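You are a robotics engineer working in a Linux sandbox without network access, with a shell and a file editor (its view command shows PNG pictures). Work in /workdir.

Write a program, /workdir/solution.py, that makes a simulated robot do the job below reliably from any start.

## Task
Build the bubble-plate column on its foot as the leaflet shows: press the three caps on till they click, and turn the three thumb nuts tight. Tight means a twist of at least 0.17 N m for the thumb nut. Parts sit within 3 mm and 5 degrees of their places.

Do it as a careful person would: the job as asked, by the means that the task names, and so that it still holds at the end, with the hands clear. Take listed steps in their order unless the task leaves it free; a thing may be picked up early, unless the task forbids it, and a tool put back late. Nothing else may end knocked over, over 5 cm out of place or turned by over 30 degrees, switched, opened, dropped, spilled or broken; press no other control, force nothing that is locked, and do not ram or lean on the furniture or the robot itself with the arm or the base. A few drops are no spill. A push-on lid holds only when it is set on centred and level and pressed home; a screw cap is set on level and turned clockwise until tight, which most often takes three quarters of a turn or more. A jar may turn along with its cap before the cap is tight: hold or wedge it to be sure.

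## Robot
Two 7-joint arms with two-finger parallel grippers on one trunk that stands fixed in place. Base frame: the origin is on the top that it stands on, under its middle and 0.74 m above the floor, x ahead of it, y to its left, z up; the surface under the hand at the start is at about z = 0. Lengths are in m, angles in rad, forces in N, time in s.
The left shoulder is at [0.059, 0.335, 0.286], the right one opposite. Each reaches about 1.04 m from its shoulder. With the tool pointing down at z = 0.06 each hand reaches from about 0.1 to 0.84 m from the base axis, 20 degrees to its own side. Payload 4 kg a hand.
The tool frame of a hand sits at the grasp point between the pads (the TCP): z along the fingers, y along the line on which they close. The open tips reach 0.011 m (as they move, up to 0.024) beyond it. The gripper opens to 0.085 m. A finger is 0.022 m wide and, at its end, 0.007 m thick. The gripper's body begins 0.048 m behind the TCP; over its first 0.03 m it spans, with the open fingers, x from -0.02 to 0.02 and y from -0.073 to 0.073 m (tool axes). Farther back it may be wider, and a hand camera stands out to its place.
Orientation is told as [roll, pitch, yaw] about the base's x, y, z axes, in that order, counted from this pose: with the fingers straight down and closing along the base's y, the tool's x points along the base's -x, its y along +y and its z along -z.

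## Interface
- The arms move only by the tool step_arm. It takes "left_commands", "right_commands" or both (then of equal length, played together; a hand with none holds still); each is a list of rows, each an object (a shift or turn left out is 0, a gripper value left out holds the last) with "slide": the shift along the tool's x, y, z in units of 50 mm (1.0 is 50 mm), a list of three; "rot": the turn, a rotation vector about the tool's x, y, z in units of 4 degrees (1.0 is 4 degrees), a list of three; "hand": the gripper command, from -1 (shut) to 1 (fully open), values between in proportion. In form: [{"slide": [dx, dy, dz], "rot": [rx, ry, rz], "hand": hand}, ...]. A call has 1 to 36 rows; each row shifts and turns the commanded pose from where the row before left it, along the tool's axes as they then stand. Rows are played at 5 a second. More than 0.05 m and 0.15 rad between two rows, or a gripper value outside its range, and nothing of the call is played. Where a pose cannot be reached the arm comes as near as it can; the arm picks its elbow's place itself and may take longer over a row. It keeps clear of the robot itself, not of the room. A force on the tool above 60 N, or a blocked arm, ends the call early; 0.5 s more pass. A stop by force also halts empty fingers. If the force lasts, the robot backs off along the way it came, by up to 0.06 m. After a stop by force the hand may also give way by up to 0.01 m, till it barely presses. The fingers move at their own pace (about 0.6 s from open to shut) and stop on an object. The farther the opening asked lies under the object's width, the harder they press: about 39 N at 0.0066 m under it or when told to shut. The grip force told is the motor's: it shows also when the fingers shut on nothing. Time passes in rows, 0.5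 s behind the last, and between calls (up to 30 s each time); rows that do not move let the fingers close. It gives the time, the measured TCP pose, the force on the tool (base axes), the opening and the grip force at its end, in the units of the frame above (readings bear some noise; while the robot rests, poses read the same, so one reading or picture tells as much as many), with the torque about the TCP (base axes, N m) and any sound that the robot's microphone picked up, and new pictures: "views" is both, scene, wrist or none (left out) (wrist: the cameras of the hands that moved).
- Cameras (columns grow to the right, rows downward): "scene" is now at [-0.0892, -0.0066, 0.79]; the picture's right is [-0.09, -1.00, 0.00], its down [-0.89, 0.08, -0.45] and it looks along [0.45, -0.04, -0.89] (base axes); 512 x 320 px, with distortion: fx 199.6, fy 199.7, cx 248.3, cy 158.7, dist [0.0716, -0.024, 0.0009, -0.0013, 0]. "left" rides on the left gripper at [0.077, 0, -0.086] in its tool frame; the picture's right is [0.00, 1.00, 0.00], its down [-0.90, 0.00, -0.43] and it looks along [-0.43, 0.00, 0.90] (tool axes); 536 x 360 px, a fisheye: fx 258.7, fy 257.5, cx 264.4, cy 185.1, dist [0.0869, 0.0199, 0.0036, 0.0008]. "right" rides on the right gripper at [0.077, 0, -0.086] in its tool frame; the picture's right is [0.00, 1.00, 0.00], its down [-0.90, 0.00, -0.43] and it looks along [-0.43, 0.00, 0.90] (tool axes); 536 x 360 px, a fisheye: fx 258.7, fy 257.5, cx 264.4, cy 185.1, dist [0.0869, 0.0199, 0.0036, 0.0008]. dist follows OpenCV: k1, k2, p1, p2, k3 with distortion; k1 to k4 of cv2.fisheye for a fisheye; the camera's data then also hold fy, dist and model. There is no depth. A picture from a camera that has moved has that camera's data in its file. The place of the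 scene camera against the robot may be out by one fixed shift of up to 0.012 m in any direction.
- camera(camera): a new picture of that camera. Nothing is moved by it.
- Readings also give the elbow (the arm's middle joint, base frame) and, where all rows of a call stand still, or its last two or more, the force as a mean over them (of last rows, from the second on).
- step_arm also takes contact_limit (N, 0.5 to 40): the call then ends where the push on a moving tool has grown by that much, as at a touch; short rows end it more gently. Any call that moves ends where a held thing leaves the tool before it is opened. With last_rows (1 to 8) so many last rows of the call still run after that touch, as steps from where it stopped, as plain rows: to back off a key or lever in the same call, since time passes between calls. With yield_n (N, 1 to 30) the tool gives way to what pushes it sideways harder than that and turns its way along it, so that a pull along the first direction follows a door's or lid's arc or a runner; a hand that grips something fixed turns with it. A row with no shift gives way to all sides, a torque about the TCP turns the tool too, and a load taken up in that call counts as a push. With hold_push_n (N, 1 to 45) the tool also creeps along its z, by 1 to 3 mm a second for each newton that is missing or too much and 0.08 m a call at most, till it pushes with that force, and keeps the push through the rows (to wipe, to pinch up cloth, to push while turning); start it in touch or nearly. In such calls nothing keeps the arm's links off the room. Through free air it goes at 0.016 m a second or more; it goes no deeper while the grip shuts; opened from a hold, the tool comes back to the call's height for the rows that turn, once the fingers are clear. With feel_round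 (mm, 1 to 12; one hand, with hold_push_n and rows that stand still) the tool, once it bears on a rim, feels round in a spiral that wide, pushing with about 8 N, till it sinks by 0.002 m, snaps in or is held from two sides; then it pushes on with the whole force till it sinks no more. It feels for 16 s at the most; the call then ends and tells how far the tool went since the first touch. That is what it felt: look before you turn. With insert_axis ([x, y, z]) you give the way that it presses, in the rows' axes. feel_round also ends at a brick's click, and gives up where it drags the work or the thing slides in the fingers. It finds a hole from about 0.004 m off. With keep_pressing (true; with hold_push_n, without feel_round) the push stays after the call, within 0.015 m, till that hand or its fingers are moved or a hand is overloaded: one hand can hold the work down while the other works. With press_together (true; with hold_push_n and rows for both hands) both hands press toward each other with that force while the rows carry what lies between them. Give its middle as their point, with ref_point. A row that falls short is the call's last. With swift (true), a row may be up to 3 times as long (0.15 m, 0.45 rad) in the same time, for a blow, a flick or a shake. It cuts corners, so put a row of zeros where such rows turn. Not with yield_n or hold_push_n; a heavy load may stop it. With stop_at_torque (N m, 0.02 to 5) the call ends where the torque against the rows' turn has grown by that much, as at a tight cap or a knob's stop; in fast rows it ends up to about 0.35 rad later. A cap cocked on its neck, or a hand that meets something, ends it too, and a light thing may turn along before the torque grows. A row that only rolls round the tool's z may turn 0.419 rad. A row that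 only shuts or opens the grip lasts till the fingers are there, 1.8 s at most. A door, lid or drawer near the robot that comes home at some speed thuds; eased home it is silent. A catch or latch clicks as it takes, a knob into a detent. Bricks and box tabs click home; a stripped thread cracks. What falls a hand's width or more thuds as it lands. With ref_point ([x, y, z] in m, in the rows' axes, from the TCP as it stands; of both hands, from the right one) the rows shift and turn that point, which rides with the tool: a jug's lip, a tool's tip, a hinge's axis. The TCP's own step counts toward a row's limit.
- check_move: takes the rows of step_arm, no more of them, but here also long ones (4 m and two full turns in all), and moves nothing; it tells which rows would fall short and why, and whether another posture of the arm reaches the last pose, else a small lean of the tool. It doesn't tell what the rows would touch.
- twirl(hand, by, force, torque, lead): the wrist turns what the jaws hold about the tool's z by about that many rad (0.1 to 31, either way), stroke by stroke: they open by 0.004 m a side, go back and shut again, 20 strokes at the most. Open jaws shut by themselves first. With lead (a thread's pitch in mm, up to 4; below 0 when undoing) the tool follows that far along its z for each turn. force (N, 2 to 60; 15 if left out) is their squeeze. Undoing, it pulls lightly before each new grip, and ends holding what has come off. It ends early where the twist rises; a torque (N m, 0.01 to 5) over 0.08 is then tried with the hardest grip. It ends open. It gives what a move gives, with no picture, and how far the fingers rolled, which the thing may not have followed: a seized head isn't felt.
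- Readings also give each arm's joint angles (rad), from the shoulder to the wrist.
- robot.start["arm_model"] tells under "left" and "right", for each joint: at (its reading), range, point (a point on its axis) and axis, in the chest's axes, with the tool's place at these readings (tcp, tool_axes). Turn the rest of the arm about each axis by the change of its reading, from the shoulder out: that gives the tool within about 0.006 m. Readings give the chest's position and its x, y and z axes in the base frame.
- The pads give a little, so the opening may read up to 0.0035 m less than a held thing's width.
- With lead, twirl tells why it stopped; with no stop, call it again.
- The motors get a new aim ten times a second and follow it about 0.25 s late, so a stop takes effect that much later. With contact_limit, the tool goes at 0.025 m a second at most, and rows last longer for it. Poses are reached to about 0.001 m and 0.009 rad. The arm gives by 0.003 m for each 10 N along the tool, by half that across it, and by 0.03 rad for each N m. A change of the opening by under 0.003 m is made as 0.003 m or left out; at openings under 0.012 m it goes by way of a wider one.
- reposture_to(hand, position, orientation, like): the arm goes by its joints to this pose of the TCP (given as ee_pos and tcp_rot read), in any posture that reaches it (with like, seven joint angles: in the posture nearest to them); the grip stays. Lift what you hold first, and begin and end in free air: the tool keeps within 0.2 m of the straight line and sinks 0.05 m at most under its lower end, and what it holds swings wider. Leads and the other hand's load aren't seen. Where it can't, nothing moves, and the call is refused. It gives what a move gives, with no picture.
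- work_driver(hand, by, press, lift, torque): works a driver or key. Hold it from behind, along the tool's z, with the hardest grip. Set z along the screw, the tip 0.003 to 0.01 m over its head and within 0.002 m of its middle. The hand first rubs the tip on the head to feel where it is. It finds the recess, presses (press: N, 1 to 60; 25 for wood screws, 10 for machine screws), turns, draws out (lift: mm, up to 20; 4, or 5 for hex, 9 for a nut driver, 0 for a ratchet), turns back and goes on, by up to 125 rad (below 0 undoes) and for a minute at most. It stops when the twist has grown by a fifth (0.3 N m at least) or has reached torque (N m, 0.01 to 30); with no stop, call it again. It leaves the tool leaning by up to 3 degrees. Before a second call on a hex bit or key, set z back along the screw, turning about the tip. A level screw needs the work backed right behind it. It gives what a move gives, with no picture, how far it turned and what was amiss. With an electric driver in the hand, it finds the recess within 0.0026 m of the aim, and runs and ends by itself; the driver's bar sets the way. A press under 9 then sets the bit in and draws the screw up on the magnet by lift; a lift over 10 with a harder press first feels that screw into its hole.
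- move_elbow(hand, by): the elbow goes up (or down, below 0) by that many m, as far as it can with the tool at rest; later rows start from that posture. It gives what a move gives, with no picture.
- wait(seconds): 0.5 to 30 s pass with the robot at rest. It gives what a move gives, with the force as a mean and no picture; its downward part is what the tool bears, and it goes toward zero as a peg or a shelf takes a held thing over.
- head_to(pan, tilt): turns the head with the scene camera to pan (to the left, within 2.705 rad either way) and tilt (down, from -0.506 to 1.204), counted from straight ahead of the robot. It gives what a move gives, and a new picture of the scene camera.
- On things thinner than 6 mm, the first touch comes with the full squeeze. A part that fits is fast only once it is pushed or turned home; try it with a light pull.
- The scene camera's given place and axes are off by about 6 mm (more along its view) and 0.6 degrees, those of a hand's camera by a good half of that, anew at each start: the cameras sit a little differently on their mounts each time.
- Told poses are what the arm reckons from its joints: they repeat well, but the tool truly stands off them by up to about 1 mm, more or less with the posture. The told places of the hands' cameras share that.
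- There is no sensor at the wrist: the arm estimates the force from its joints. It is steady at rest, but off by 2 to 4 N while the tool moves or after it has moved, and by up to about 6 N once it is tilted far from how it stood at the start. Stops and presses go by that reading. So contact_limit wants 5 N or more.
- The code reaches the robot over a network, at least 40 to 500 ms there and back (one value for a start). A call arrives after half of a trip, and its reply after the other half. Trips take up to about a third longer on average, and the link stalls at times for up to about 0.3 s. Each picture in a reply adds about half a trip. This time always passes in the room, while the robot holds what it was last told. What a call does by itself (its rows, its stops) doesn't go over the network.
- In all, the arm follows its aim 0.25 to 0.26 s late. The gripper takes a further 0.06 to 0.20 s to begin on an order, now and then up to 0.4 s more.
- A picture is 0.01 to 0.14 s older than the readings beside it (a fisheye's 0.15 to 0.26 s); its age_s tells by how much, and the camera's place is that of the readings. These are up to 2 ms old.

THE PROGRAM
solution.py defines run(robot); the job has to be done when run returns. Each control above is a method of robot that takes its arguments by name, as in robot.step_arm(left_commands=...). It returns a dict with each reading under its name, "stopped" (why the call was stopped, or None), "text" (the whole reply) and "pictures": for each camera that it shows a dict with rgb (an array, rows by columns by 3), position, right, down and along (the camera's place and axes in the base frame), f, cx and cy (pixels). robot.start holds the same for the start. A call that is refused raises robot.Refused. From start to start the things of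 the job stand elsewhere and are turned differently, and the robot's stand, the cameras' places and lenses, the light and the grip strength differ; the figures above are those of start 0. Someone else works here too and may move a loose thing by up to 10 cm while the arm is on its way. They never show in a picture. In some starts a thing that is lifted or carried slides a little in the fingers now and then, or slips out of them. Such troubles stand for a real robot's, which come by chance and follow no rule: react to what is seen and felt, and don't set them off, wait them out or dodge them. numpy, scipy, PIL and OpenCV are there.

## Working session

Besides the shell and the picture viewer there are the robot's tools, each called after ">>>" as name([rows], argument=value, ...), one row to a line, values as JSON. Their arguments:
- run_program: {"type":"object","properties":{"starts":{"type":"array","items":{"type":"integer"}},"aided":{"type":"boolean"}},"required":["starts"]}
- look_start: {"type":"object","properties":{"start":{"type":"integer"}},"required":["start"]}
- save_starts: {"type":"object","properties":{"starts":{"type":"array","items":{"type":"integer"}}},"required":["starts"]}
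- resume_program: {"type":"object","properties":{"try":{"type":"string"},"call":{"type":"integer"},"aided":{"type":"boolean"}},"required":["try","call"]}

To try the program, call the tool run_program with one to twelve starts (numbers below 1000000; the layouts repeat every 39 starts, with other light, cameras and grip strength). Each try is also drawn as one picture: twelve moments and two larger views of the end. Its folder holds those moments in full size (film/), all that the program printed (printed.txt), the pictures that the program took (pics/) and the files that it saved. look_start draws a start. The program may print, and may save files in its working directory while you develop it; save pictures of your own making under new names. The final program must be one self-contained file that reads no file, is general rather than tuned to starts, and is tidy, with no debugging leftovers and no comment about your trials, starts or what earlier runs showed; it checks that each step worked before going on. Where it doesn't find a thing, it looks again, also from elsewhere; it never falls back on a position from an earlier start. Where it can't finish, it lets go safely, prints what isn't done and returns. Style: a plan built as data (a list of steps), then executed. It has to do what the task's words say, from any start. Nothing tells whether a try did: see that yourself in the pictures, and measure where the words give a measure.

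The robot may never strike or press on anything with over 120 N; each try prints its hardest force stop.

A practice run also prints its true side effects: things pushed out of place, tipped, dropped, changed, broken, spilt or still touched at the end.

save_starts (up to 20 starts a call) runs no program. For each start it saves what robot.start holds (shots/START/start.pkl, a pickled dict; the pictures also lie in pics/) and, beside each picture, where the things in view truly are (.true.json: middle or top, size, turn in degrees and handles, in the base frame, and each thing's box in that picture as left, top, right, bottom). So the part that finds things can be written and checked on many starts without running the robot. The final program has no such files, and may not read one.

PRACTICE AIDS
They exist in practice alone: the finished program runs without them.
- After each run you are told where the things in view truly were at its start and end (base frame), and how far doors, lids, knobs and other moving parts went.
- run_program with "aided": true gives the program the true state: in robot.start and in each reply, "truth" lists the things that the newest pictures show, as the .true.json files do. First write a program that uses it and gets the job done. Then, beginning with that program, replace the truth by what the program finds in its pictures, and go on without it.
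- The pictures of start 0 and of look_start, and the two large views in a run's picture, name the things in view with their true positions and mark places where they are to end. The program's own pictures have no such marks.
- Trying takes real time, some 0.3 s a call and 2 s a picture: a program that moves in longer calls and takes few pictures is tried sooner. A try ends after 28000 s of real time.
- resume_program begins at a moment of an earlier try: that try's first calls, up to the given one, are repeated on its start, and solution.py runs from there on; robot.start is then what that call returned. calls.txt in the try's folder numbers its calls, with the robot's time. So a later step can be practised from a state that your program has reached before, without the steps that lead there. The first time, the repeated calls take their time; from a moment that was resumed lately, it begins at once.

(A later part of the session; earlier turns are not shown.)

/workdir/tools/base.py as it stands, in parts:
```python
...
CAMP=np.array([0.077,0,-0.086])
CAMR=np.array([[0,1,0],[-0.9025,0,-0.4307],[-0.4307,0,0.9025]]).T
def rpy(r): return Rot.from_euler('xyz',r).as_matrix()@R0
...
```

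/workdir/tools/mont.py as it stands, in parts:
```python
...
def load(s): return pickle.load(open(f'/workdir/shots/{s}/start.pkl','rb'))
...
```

View /workdir/v/a.png

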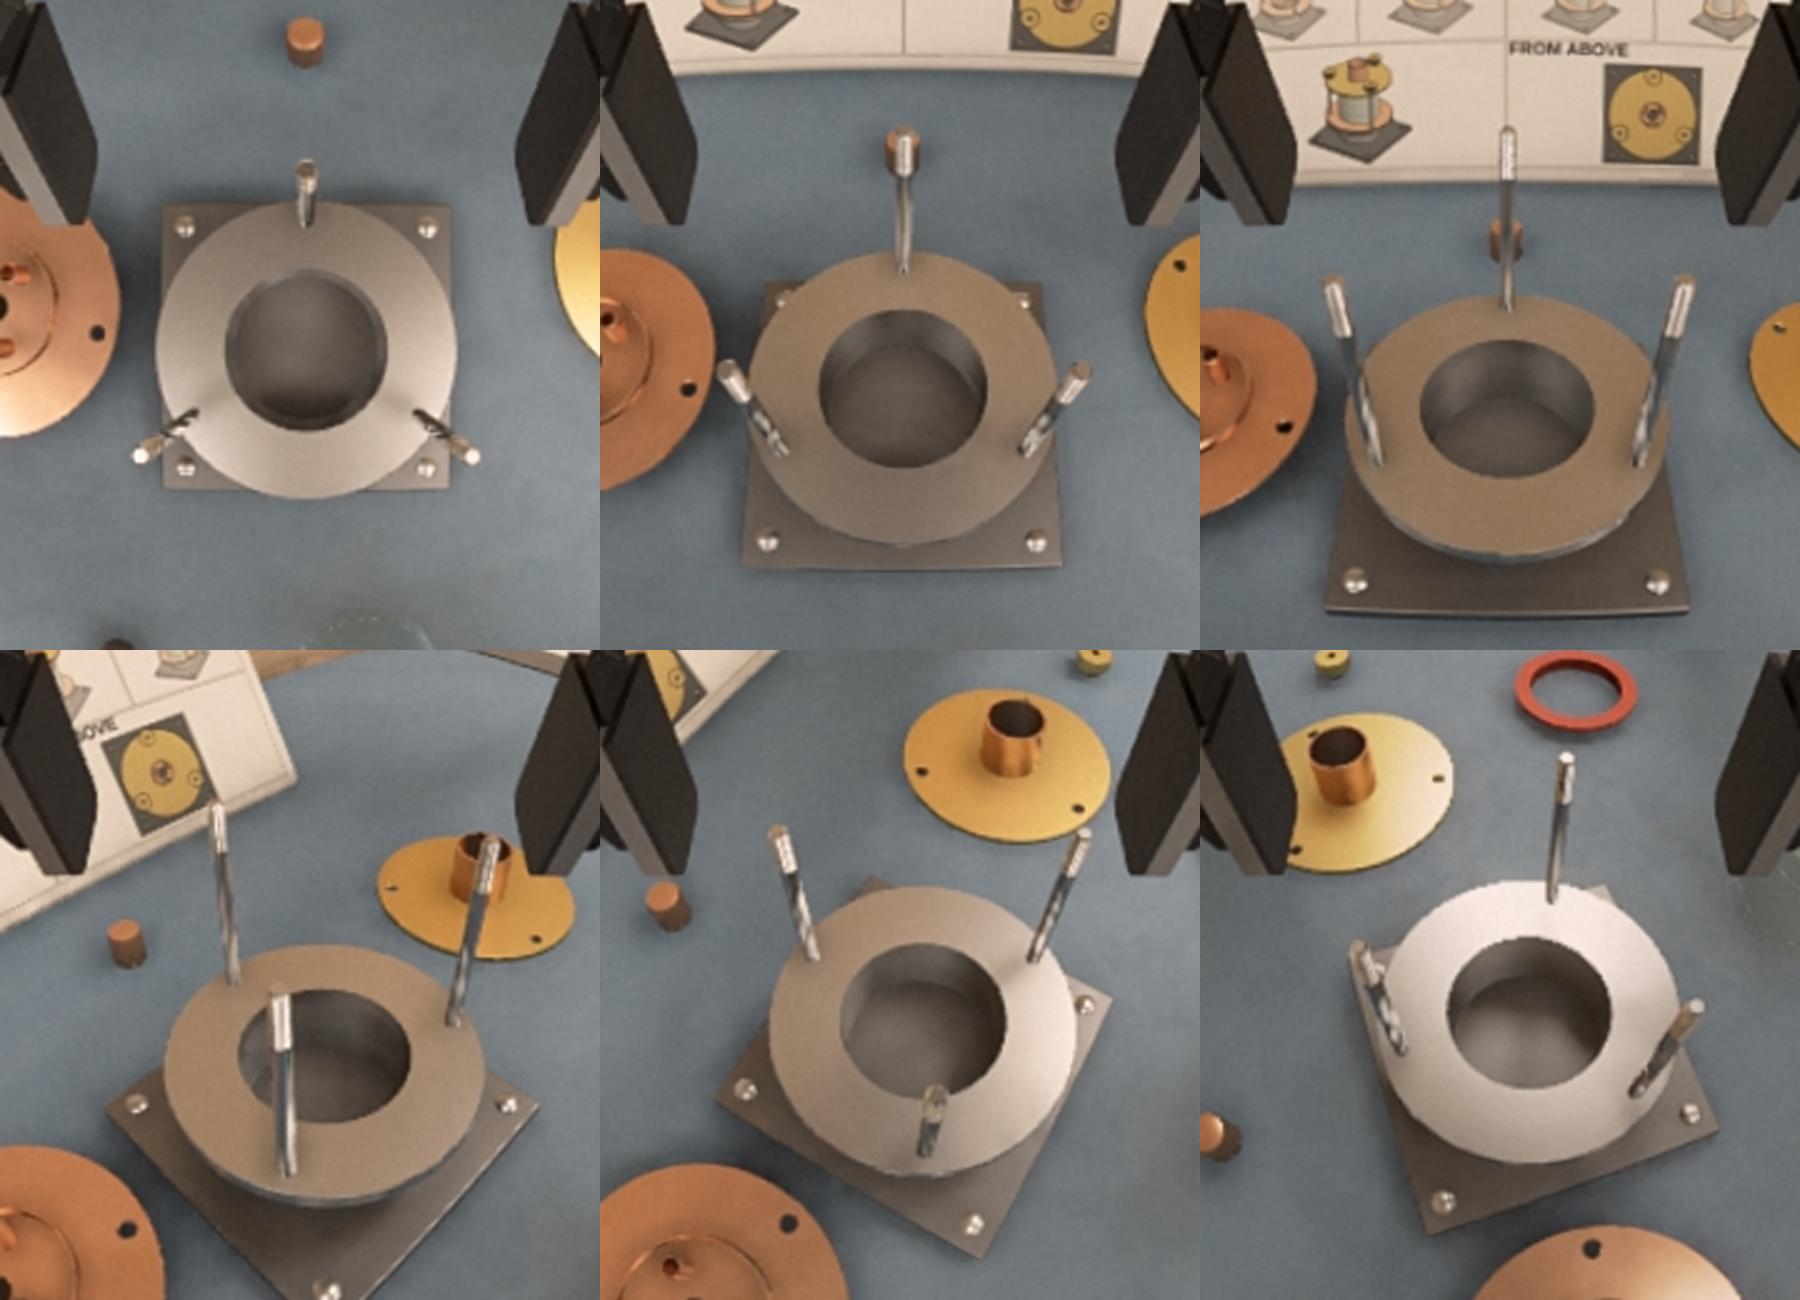

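View /workdir/v/b.png

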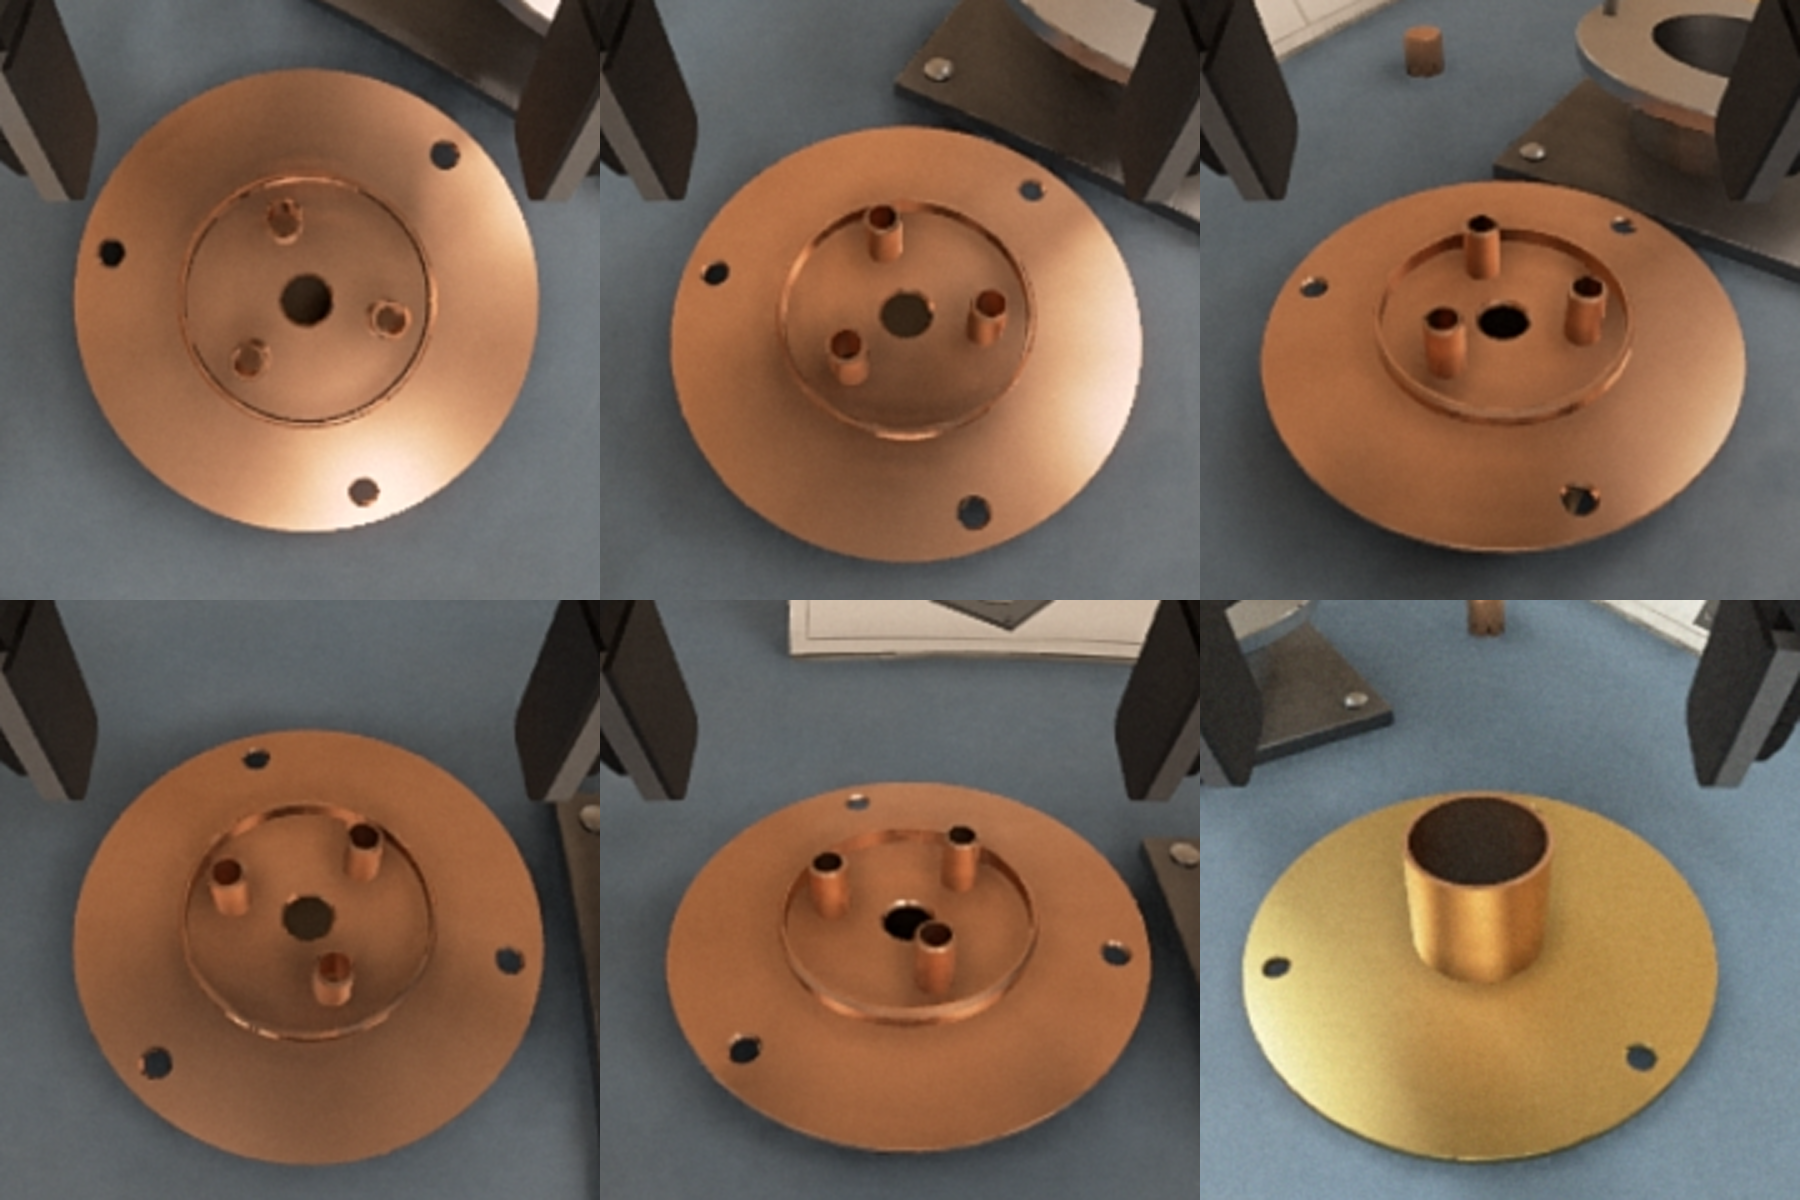

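View /workdir/v/c.png

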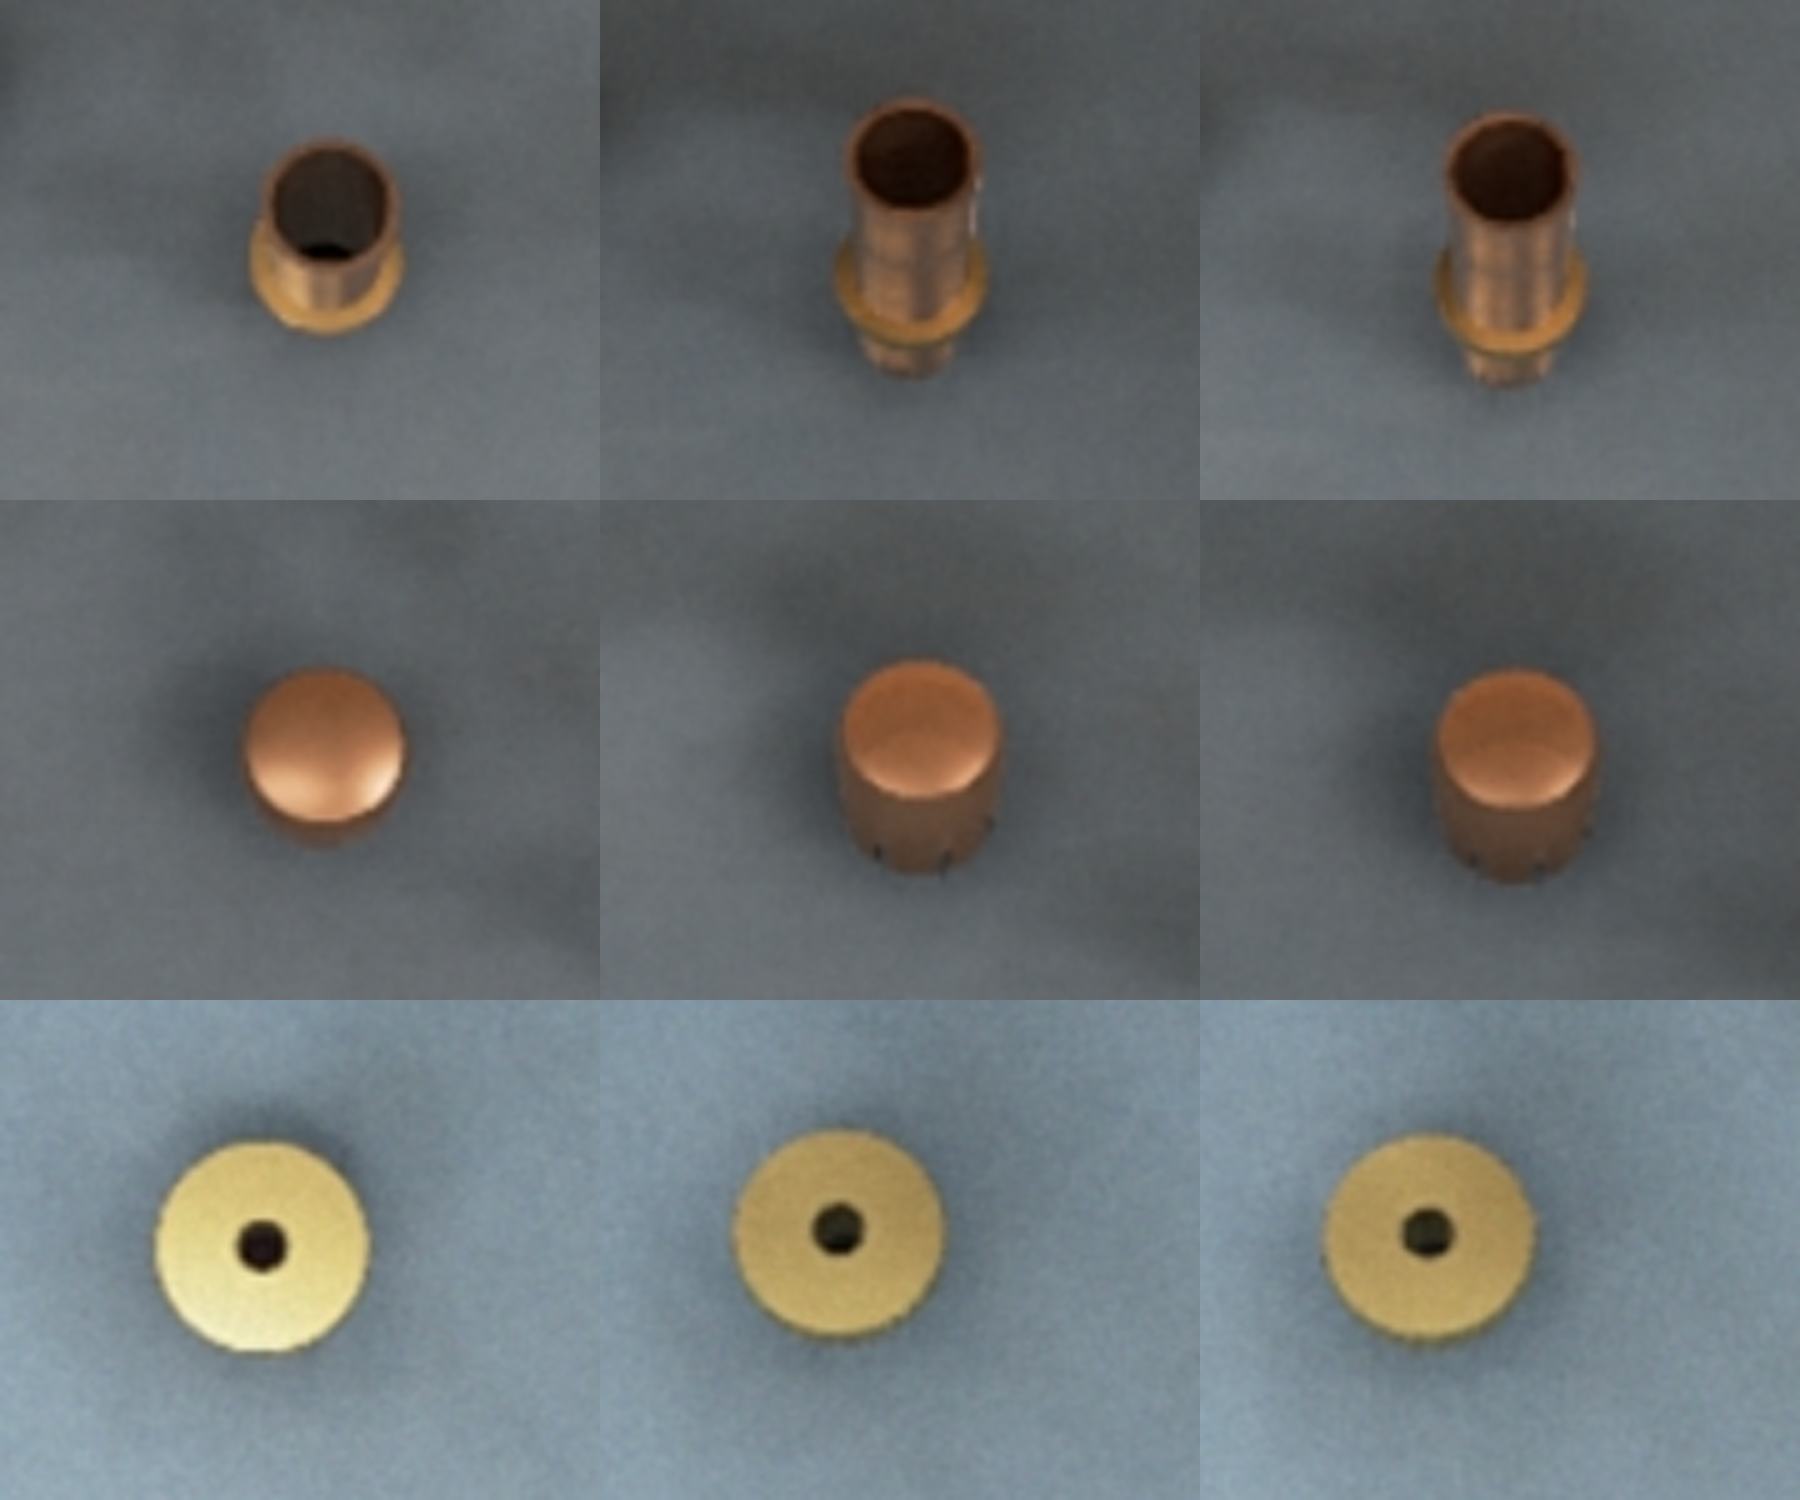

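View /workdir/v/d.png

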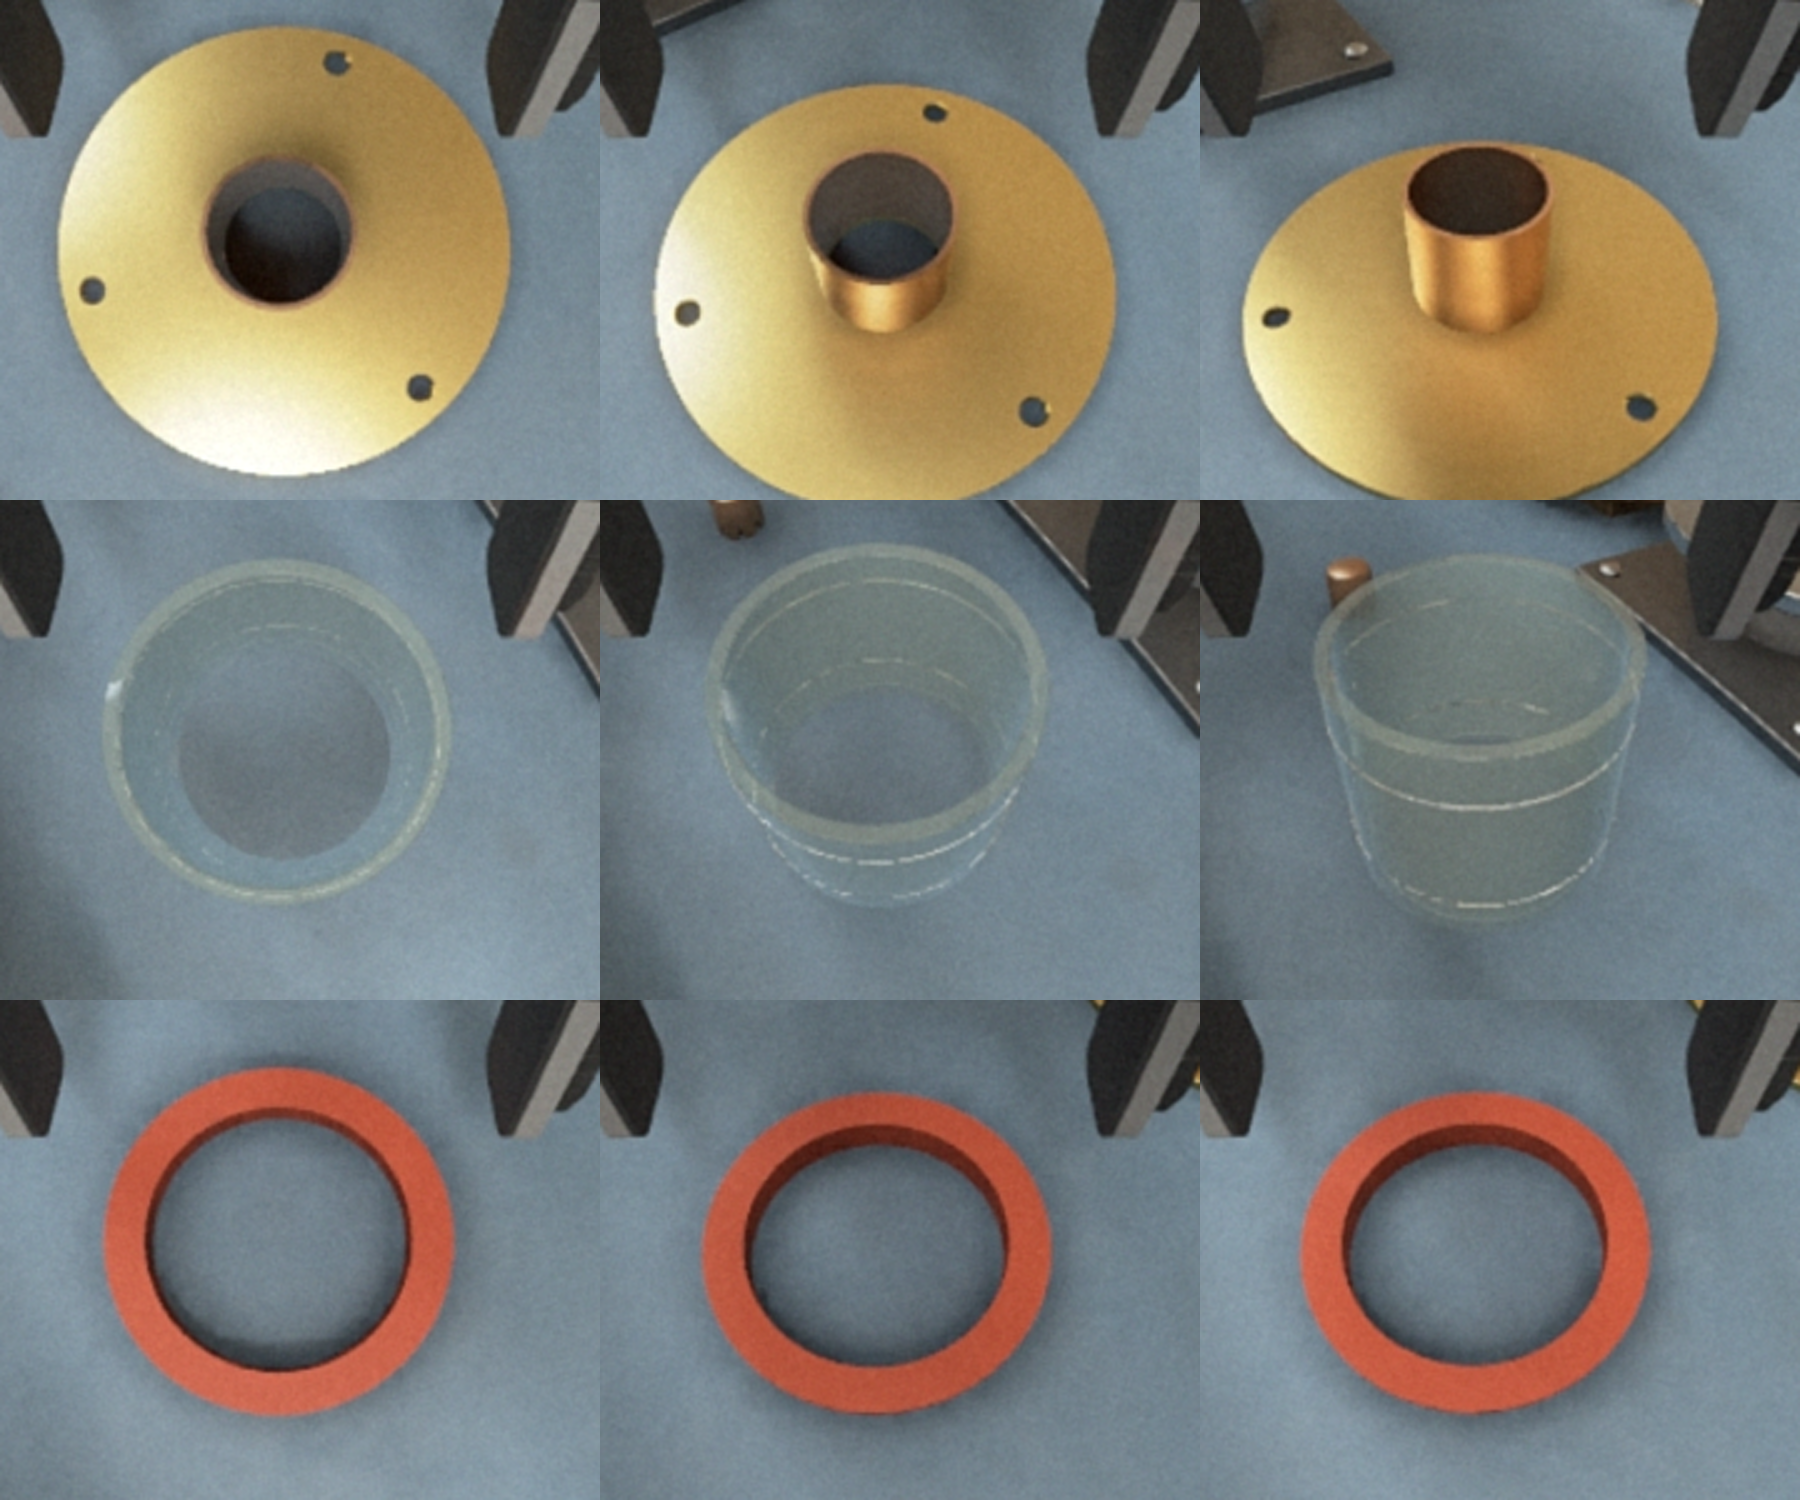

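```bash
cd /workdir; python3 - <<'E'
import sys; sys.path.insert(0,'tools')
from base import *
np.set_printoptions(precision=4,suppress=True,linewidth=200)
for s in range(0,39,3):
    d=pickle.load(open(f'shots/{s}/start.pkl','rb'))
    for h in ('left','right'):
        p=d['pictures'][h]; R=rpy(d[h+'_tcp_rot']); t=np.array(d[h+'_ee_pos'])
        C=np.array([p['right'],p['down'],p['along']]).T
        print(s,h,R.T@(p['position']-t),np.degrees(Rot.from_matrix(CAMR.T@R.T@C).as_rotvec()),p['f'],p['fy'],p['cx'],p['cy'],p['dist'],p['rgb'].shape,t,d[h+'_tcp_rot'])
    p=d['pictures']['scene']; print('   ',p['position'],p['f'],p['cx'],p['cy'],p['rgb'].shape,d['head pan, tilt'] if 'head pan, tilt' in d else [k for k in d if 'head' in k],d['chest position'])
E
```

```text
0 left [ 0.0764 -0.0007 -0.0858] [-0.0488  0.0288  0.0486] 258.7 257.5 264.4 185.1 [0.0869 0.0199 0.0036 0.0008] (360, 536, 3) [0.4207 0.186  0.3026] [0.0, 0.0, 0.0]
0 right [ 0.0773 -0.0002 -0.0853] [-0.     -0.0159  0.042 ] 258.7 257.5 264.4 185.1 [0.0869 0.0199 0.0036 0.0008] (360, 536, 3) [ 0.4476 -0.1059  0.313 ] [0.0, 0.0, 0.0]
    [-0.0892 -0.0066  0.79  ] 199.6 248.3 158.7 (320, 512, 3) [-0.093, 1.1] [0.0001, -0.0, 0.2861]
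3 left [ 0.0765 -0.0007 -0.0859] [-0.0128  0.0047  0.0581] 258.7 257.5 264.4 185.1 [0.0869 0.0199 0.0036 0.0008] (360, 536, 3) [0.4339 0.3272 0.3147] [0.0, 0.0, 0.0]
3 right [ 0.0773 -0.0003 -0.0853] [-0.058   0.0224  0.0581] 258.7 257.5 264.4 185.1 [0.0869 0.0199 0.0036 0.0008] (360, 536, 3) [ 0.3666 -0.0833  0.3485] [-0.002, -0.001, 0.0]
    [-0.0978 -0.005   0.7834] 212.6 248.3 158.7 (320, 512, 3) [-0.08, 1.199] [0.0001, 0.0, 0.2857]
6 left [ 0.0763  0.0008 -0.0858] [ 0.0583 -0.0135 -0.0138] 258.7 257.5 264.4 185.1 [0.0869 0.0199 0.0036 0.0008] (360, 536, 3) [0.4658 0.4424 0.3222] [0.002, -0.002, -0.002]
6 right [ 0.0762 -0.0003 -0.0854] [ 0.0453 -0.0271  0.0257] 258.7 257.5 264.4 185.1 [0.0869 0.0199 0.0036 0.0008] (360, 536, 3) [0.3762 0.0196 0.3097] [0.002, -0.002, 0.0]
    [-0.0958  0.024   0.7879] 206.1 248.3 158.7 (320, 512, 3) [0.358, 1.131] [-0.0002, -0.0001, 0.2857]
9 left [ 0.0777 -0.0003 -0.0859] [ 0.0077 -0.0064 -0.0937] 258.7 257.5 264.4 185.1 [0.0869 0.0199 0.0036 0.0008] (360, 536, 3) [0.407  0.2135 0.3487] [0.002, 0.0, 0.0]
9 right [ 0.0773  0.0004 -0.0848] [-0.0307 -0.0406 -0.1285] 258.7 257.5 264.4 185.1 [0.0869 0.0199 0.0036 0.0008] (360, 536, 3) [ 0.3455 -0.1473  0.4082] [0.002, 0.0, 0.0]
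    [-0.0921  0.0179  0.7892] 202.6 248.3 158.7 (320, 512, 3) [0.258, 1.112] [0.0002, 0.0001, 0.2857]
12 left [ 0.0762  0.0004 -0.0858] [ 0.0052 -0.0437  0.1764] 258.7 257.5 264.4 185.1 [0.0869 0.0199 0.0036 0.0008] (360, 536, 3) [0.3315 0.1778 0.4023] [0.0, 0.0, 0.001]
12 right [ 0.0767 -0.0004 -0.0856] [-0.0366  0.0395  0.1417] 258.7 257.5 264.4 185.1 [0.0869 0.0199 0.0036 0.0008] (360, 536, 3) [ 0.4075 -0.2147  0.3503] [0.0, -0.002, -0.002]
    [-0.0915  0.0053  0.788 ] 200.0 248.3 158.7 (320, 512, 3) [0.077, 1.129] [-0.0001, 0.0001, 0.2858]
15 left [ 0.0762 -0.0004 -0.0858] [ 0.0232 -0.0688  0.0265] 258.7 257.5 264.4 185.1 [0.0869 0.0199 0.0036 0.0008] (360, 536, 3) [0.5376 0.0764 0.322 ] [0.0, 0.0, 0.0]
15 right [ 0.0775 -0.0003 -0.0849] [-0.0378 -0.0194 -0.0677] 258.7 257.5 264.4 185.1 [0.0869 0.0199 0.0036 0.0008] (360, 536, 3) [ 0.32   -0.1983  0.4075] [0.0, 0.002, -0.002]
    [-0.0984  0.0097  0.7833] 244.9 248.3 158.7 (320, 512, 3) [0.157, 1.201] [0.0001, -0.0001, 0.2857]
18 left [ 0.0771 -0.0007 -0.0861] [ 0.1634  0.0776 -0.1333] 258.7 257.5 264.4 185.1 [0.0869 0.0199 0.0036 0.0008] (360, 536, 3) [0.3653 0.0878 0.3453] [0.0, -0.002, -0.002]
18 right [ 0.0775  0.0002 -0.0851] [ 0.0488  0.0984 -0.0376] 258.7 257.5 264.4 185.1 [0.0869 0.0199 0.0036 0.0008] (360, 536, 3) [ 0.467  -0.2779  0.3071] [0.0, 0.0, 0.0]
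    [-0.0849 -0.0065  0.7937] 252.7 248.3 158.7 (320, 512, 3) [-0.087, 1.049] [-0.0001, 0.0002, 0.286]
21 left [ 0.0769  0.0005 -0.0857] [ 0.018   0.0647 -0.0182] 258.7 257.5 264.4 185.1 [0.0869 0.0199 0.0036 0.0008] (360, 536, 3) [ 0.4597 -0.0114  0.3897] [0.0, 0.0, 0.0]
21 right [ 0.0765  0.0003 -0.0852] [-0.0127  0.0504 -0.09  ] 258.7 257.5 264.4 185.1 [0.0869 0.0199 0.0036 0.0008] (360, 536, 3) [ 0.3773 -0.4776  0.3892] [0.002, 0.0, 0.0]
    [-0.09   -0.0148  0.7902] 257.5 248.3 158.7 (320, 512, 3) [-0.209, 1.096] [0.0001, 0.0, 0.2857]
24 left [ 0.0765  0.0008 -0.0857] [-0.0025  0.0105 -0.0339] 258.7 257.5 264.4 185.1 [0.0869 0.0199 0.0036 0.0008] (360, 536, 3) [0.4321 0.1562 0.326 ] [0.0, 0.0, 0.0]
24 right [ 0.0762 -0.0001 -0.085 ] [-0.0427  0.0749 -0.124 ] 258.7 257.5 264.4 185.1 [0.0869 0.0199 0.0036 0.0008] (360, 536, 3) [ 0.3752 -0.2674  0.348 ] [0.0, -0.001, -0.002]
    [-0.0923 -0.012   0.788 ] 223.4 248.3 158.7 (320, 512, 3) [-0.175, 1.129] [-0.0, -0.0, 0.2856]
27 left [ 0.0763  0.     -0.0858] [-0.0519 -0.0445  0.0233] 258.7 257.5 264.4 185.1 [0.0869 0.0199 0.0036 0.0008] (360, 536, 3) [0.5395 0.0698 0.3226] [0.0, -0.002, 0.0]
27 right [ 0.0765 -0.0003 -0.0852] [-0.0767 -0.0218 -0.0528] 258.7 257.5 264.4 185.1 [0.0869 0.0199 0.0036 0.0008] (360, 536, 3) [ 0.3807 -0.2582  0.3601] [0.002, 0.0, -0.002]
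    [-0.0998 -0.0186  0.7838] 207.0 248.3 158.7 (320, 512, 3) [-0.302, 1.194] [0.0001, -0.0001, 0.286]
30 left [ 0.0762  0.0008 -0.0857] [0.0948 0.0778 0.0561] 258.7 257.5 264.4 185.1 [0.0869 0.0199 0.0036 0.0008] (360, 536, 3) [0.3687 0.0737 0.3844] [0.0, 0.0, 0.0]
30 right [ 0.0763 -0.0005 -0.085 ] [-0.0142  0.1411 -0.0219] 258.7 257.5 264.4 185.1 [0.0869 0.0199 0.0036 0.0008] (360, 536, 3) [ 0.4616 -0.2886  0.3278] [0.0, -0.001, -0.004]
    [-0.1067 -0.0323  0.7833] 194.6 248.3 158.7 (320, 512, 3) [-0.546, 1.201] [-0.0, -0.0, 0.2859]
33 left [ 0.076  -0.0007 -0.0858] [-0.0174  0.0668  0.0199] 258.7 257.5 264.4 185.1 [0.0869 0.0199 0.0036 0.0008] (360, 536, 3) [0.4243 0.1771 0.3519] [-0.002, 0.002, -0.002]
33 right [ 0.0766 -0.0006 -0.0851] [-0.0128  0.0461  0.0076] 258.7 257.5 264.4 185.1 [0.0869 0.0199 0.0036 0.0008] (360, 536, 3) [ 0.43   -0.1624  0.3675] [0.0, 0.0, 0.0]
    [-0.0903 -0.0096  0.7893] 219.7 248.3 158.7 (320, 512, 3) [-0.136, 1.11] [0.0001, -0.0002, 0.2858]
36 left [ 0.0774 -0.0002 -0.0859] [0.0256 0.0002 0.0271] 258.7 257.5 264.4 185.1 [0.0869 0.0199 0.0036 0.0008] (360, 536, 3) [0.5419 0.0398 0.3045] [0.0, 0.0, 0.0]
36 right [ 0.0769  0.0005 -0.0854] [-0.0281 -0.0308  0.0195] 258.7 257.5 264.4 185.1 [0.0869 0.0199 0.0036 0.0008] (360, 536, 3) [ 0.5019 -0.3704  0.3051] [0.0, 0.0, 0.0]
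    [-0.099   0.0134  0.7833] 231.8 248.3 158.7 (320, 512, 3) [0.216, 1.201] [0.0001, 0.0, 0.286]
```

```bash
cd /workdir; python3 - <<'E'
import sys,glob; sys.path.insert(0,'tools')
from base import *
np.set_printoptions(precision=4,suppress=True,linewidth=200)
for f in sorted(glob.glob('runs/005_start25/*.pkl'))+sorted(glob.glob('runs/004_start0/*.pkl')):
    d=pickle.load(open(f,'rb'))
    p=d['pic']; t,R=d['pose']
    C=np.array([p['right'],p['down'],p['along']]).T
    Rt=C@CAMR.T
    print(f[-12:],R.T@(p['position']-t),np.degrees(Rot.from_matrix(CAMR.T@R.T@C).as_rotvec()),p['position'],p['position']-Rt@CAMP-t)
E
cat runs/005_start25/pics/004_left.json; ls -la --time-style=full-iso runs/005_start25/pics | head; ls -la --time-style=full-iso runs/005_start25/ | head -20
```

```text
t25/cap0.pkl [ 0.0768 -0.0005 -0.0859] [ 0.0788  0.1475 -0.0138] [0.2456 0.3336 0.1586] [ 0.     -0.0002 -0.0002]
t25/cap1.pkl [ 0.0766 -0.0007 -0.086 ] [ 0.1136  0.0805 -0.0457] [0.205  0.3332 0.1462] [ 0.0003 -0.0005 -0.0001]
t25/cap2.pkl [ 0.0766 -0.0006 -0.0856] [ 0.0811  0.075  -0.0529] [0.2062 0.3328 0.1459] [ 0.0002 -0.0005 -0.0005]
/flange0.pkl [ 0.0769  0.0006 -0.0855] [-0.0926  0.0298 -0.0919] [ 0.3767 -0.1993  0.1766] [-0.0006  0.0004 -0.0005]
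/flange1.pkl [ 0.0769  0.0004 -0.0855] [-0.0066  0.1169  0.0448] [ 0.3501 -0.245   0.1625] [-0.0005  0.0004 -0.0005]
/flange2.pkl [ 0.0772  0.0006 -0.0854] [0.0565 0.0937 0.0128] [ 0.3265 -0.2845  0.131 ] [-0.0007  0.0004 -0.0007]
25/foot0.pkl [ 0.0763 -0.0006 -0.086 ] [ 0.0839  0.0278 -0.0351] [ 0.3495 -0.0011  0.3102] [ 0.0005 -0.0005 -0.0003]
25/foot1.pkl [ 0.0769 -0.0004 -0.0861] [ 0.1133  0.0685 -0.0091] [ 0.2542 -0.0001  0.2886] [-0.0001 -0.0003 -0.0001]
25/foot2.pkl [ 0.0772 -0.0009 -0.0862] [0.0564 0.0552 0.0687] [ 0.1883 -0.0002  0.2432] [-0.0003 -0.0008 -0.    ]
25/foot3.pkl [ 0.076  -0.0003 -0.0857] [ 0.1245 -0.0069 -0.0089] [0.234  0.1143 0.2421] [ 0.0004 -0.0009 -0.0002]
25/foot4.pkl [ 0.0758 -0.0003 -0.0857] [ 0.1061  0.0225 -0.0215] [0.3021 0.0821 0.2879] [ 0.0003 -0.0011 -0.0005]
25/foot5.pkl [ 0.0762  0.0003 -0.0861] [ 0.1387  0.0435 -0.0555] [0.3815 0.0887 0.2882] [ 0.0002 -0.0007 -0.0001]
/gasket0.pkl [ 0.0769  0.0002 -0.0853] [-0.055   0.1237 -0.0842] [ 0.2181 -0.2288  0.1534] [-0.0005  0.0002 -0.0006]
/gasket1.pkl [ 0.0772  0.0006 -0.0851] [-0.0293  0.0665 -0.0267] [ 0.1965 -0.2704  0.1418] [-0.0008  0.0002 -0.0008]
/gasket2.pkl [ 0.0773  0.0005 -0.0851] [-0.0603  0.1305 -0.029 ] [ 0.1968 -0.2701  0.1418] [-0.0008  0.0002 -0.0008]
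5/glass0.pkl [ 0.0762  0.0008 -0.0854] [ 0.0409  0.1196 -0.1283] [ 0.1613 -0.0435  0.2039] [-0.0007  0.0009 -0.0009]
5/glass1.pkl [ 0.0768  0.0001 -0.0855] [0.0325 0.0619 0.0181] [ 0.1332 -0.0926  0.1894] [-0.0001  0.0002 -0.0005]
5/glass2.pkl [ 0.0772  0.0002 -0.0855] [-0.0105  0.0773  0.0216] [ 0.1103 -0.1319  0.1577] [-0.0003  0.0001 -0.0005]
t25/nut0.pkl [ 0.0769 -0.     -0.0853] [-0.0436  0.0574 -0.1193] [ 0.2339 -0.438   0.157 ] [-0.0002 -0.     -0.0007]
t25/nut1.pkl [ 0.0767  0.0004 -0.0852] [0.0179 0.0953 0.038 ] [ 0.2259 -0.4579  0.1534] [-0.0004  0.0004 -0.0009]
t25/nut2.pkl [ 0.0773  0.0002 -0.0854] [ 0.0328  0.1375 -0.0307] [ 0.2249 -0.462   0.1529] [-0.0006 -0.0002 -0.0006]
25/pipe0.pkl [ 0.0768 -0.0008 -0.0859] [0.062  0.0704 0.0369] [0.2195 0.2791 0.1608] [ 0.0001 -0.0007 -0.0002]
25/pipe1.pkl [ 0.0767 -0.0008 -0.086 ] [0.0633 0.0856 0.0474] [0.1885 0.278  0.1517] [ 0.0002 -0.0006 -0.    ]
25/pipe2.pkl [ 0.0769 -0.0009 -0.0857] [ 0.0698  0.1334 -0.0487] [0.1897 0.2776 0.1522] [-0.     -0.0007 -0.0004]
5/plate0.pkl [ 0.0763 -0.0003 -0.0863] [0.0882 0.0434 0.0565] [0.3587 0.149  0.1865] [ 0.0001 -0.0007 -0.0001]
5/plate1.pkl [ 0.0761 -0.0003 -0.0861] [ 0.0516  0.0914 -0.0004] [0.3254 0.2075 0.172 ] [ 0.0003 -0.0008 -0.    ]
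5/plate2.pkl [ 0.0765 -0.0003 -0.0855] [ 0.1722  0.0092 -0.0998] [0.303  0.2475 0.1394] [ 0.0001 -0.0005 -0.0006]
5/plate3.pkl [ 0.0768 -0.0007 -0.0859] [0.06   0.0556 0.0019] [0.2923 0.1493 0.1722] [ 0.0001 -0.0006 -0.0001]
5/plate4.pkl [ 0.0767 -0.0007 -0.0859] [0.0751 0.0595 0.019 ] [0.2451 0.1495 0.1396] [ 0.0002 -0.0006 -0.0001]
tart0/l0.pkl [ 0.077  -0.0008 -0.0858] [-0.0282 -0.0112  0.063 ] [0.4868 0.2396 0.2577] [ 0.0002 -0.0008 -0.0001]
tart0/l1.pkl [ 0.0767 -0.0001 -0.0855] [-0.0715 -0.0936 -0.0013] [0.4855 0.1394 0.2586] [ 0.0006 -0.0003 -0.0001]
tart0/l2.pkl [ 0.0773 -0.0007 -0.0857] [-0.0175 -0.1885  0.065 ] [0.4866 0.0388 0.2591] [ 0.     -0.0011 -0.0004]
tart0/l3.pkl [ 0.0769 -0.0007 -0.0859] [-0.0086  0.0402  0.0228] [ 0.4858 -0.0589  0.2581] [ 0.0001 -0.0007  0.    ]
tart0/l4.pkl [ 0.0768 -0.0005 -0.0858] [0.0075 0.008  0.0256] [ 0.4593 -0.0614  0.1948] [ 0.0003 -0.0005 -0.0001]
tart0/l5.pkl [ 0.0768 -0.001  -0.0857] [-0.0333  0.0258  0.0562] [0.4584 0.0384 0.1936] [ 0.0004 -0.001  -0.    ]
tart0/l6.pkl [ 0.0768 -0.0008 -0.0852] [ 0.0099 -0.0157  0.1086] [0.4598 0.1394 0.1935] [ 0.0007 -0.0009 -0.0005]
tart0/l7.pkl [ 0.0768 -0.0004 -0.0851] [0.0022 0.0488 0.059 ] [0.4603 0.2395 0.1944] [ 0.0007 -0.0004 -0.0006]
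tart0/lf.pkl [ 0.0766 -0.0004 -0.0855] [-0.125  -0.0689  0.0648] [0.3486 0.0892 0.2396] [ 0.0007 -0.0005  0.0001]
total 8364
drwxr-xr-x 2 agent agent   4096 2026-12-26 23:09:02.943875888 +0000 .
drwxr-xr-x 4 agent agent   4096 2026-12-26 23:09:07.167178029 +0000 ..
-rw-r--r-- 1 agent agent    270 1970-01-01 00:00:00.000000000 +0000 000_left.json
-rw-r--r-- 1 agent agent 261026 1970-01-01 00:00:00.000000000 +0000 000_left.png
-rw-r--r-- 1 agent agent    268 1970-01-01 00:00:00.000000000 +0000 000_right.json
-rw-r--r-- 1 agent agent 294187 1970-01-01 00:00:00.000000000 +0000 000_right.png
-rw-r--r-- 1 agent agent    279 1970-01-01 00:00:00.000000000 +0000 000_scene.json
-rw-r--r-- 1 agent agent 236709 1970-01-01 00:00:00.000000000 +0000 000_scene.png
-rw-r--r-- 1 agent agent    265 1970-01-01 00:00:00.000000000 +0000 003_left.json
total 17988
drwxr-xr-x 4 agent agent    4096 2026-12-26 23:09:07.167178029 +0000 .
drwxr-xr-x 5 agent agent    4096 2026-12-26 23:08:33.079176975 +0000 ..
-rw-r--r-- 1 agent agent    1271 1970-01-01 00:00:00.000000000 +0000 calls.txt
-rw-r--r-- 1 agent agent  581343 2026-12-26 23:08:47.898204623 +0000 cap0.pkl
-rw-r--r-- 1 agent agent  581343 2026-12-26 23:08:48.623177455 +0000 cap1.pkl
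-rw-r--r-- 1 agent agent  581343 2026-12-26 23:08:49.195691960 +0000 cap2.pkl
drwxr-xr-x 2 agent agent    4096 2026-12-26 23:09:07.159178029 +0000 film
-rw-r--r-- 1 agent agent 1515563 1970-01-01 00:00:00.000000000 +0000 film.png
-rw-r--r-- 1 agent agent  581464 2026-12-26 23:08:50.904997774 +0000 flange0.pkl
-rw-r--r-- 1 agent agent  581464 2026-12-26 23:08:51.668356097 +0000 flange1.pkl
-rw-r--r-- 1 agent agent  581464 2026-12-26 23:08:52.442856691 +0000 flange2.pkl
-rw-r--r-- 1 agent agent  581464 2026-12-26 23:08:35.045054299 +0000 foot0.pkl
-rw-r--r-- 1 agent agent  581464 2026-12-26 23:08:35.785567441 +0000 foot1.pkl
-rw-r--r-- 1 agent agent  581464 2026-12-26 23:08:36.568763607 +0000 foot2.pkl
-rw-r--r-- 1 agent agent  581464 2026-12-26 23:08:37.504344496 +0000 foot3.pkl
-rw-r--r-- 1 agent agent  581464 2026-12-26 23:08:38.354511497 +0000 foot4.pkl
-rw-r--r-- 1 agent agent  581464 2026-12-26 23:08:39.523177174 +0000 foot5.pkl
-rw-r--r-- 1 agent agent  581343 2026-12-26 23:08:58.383177757 +0000 gasket0.pkl
-rw-r--r-- 1 agent agent  581343 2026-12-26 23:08:59.092137192 +0000 gasket1.pklcat: runs/005_start25/pics/004_left.json: No such file or directory
```

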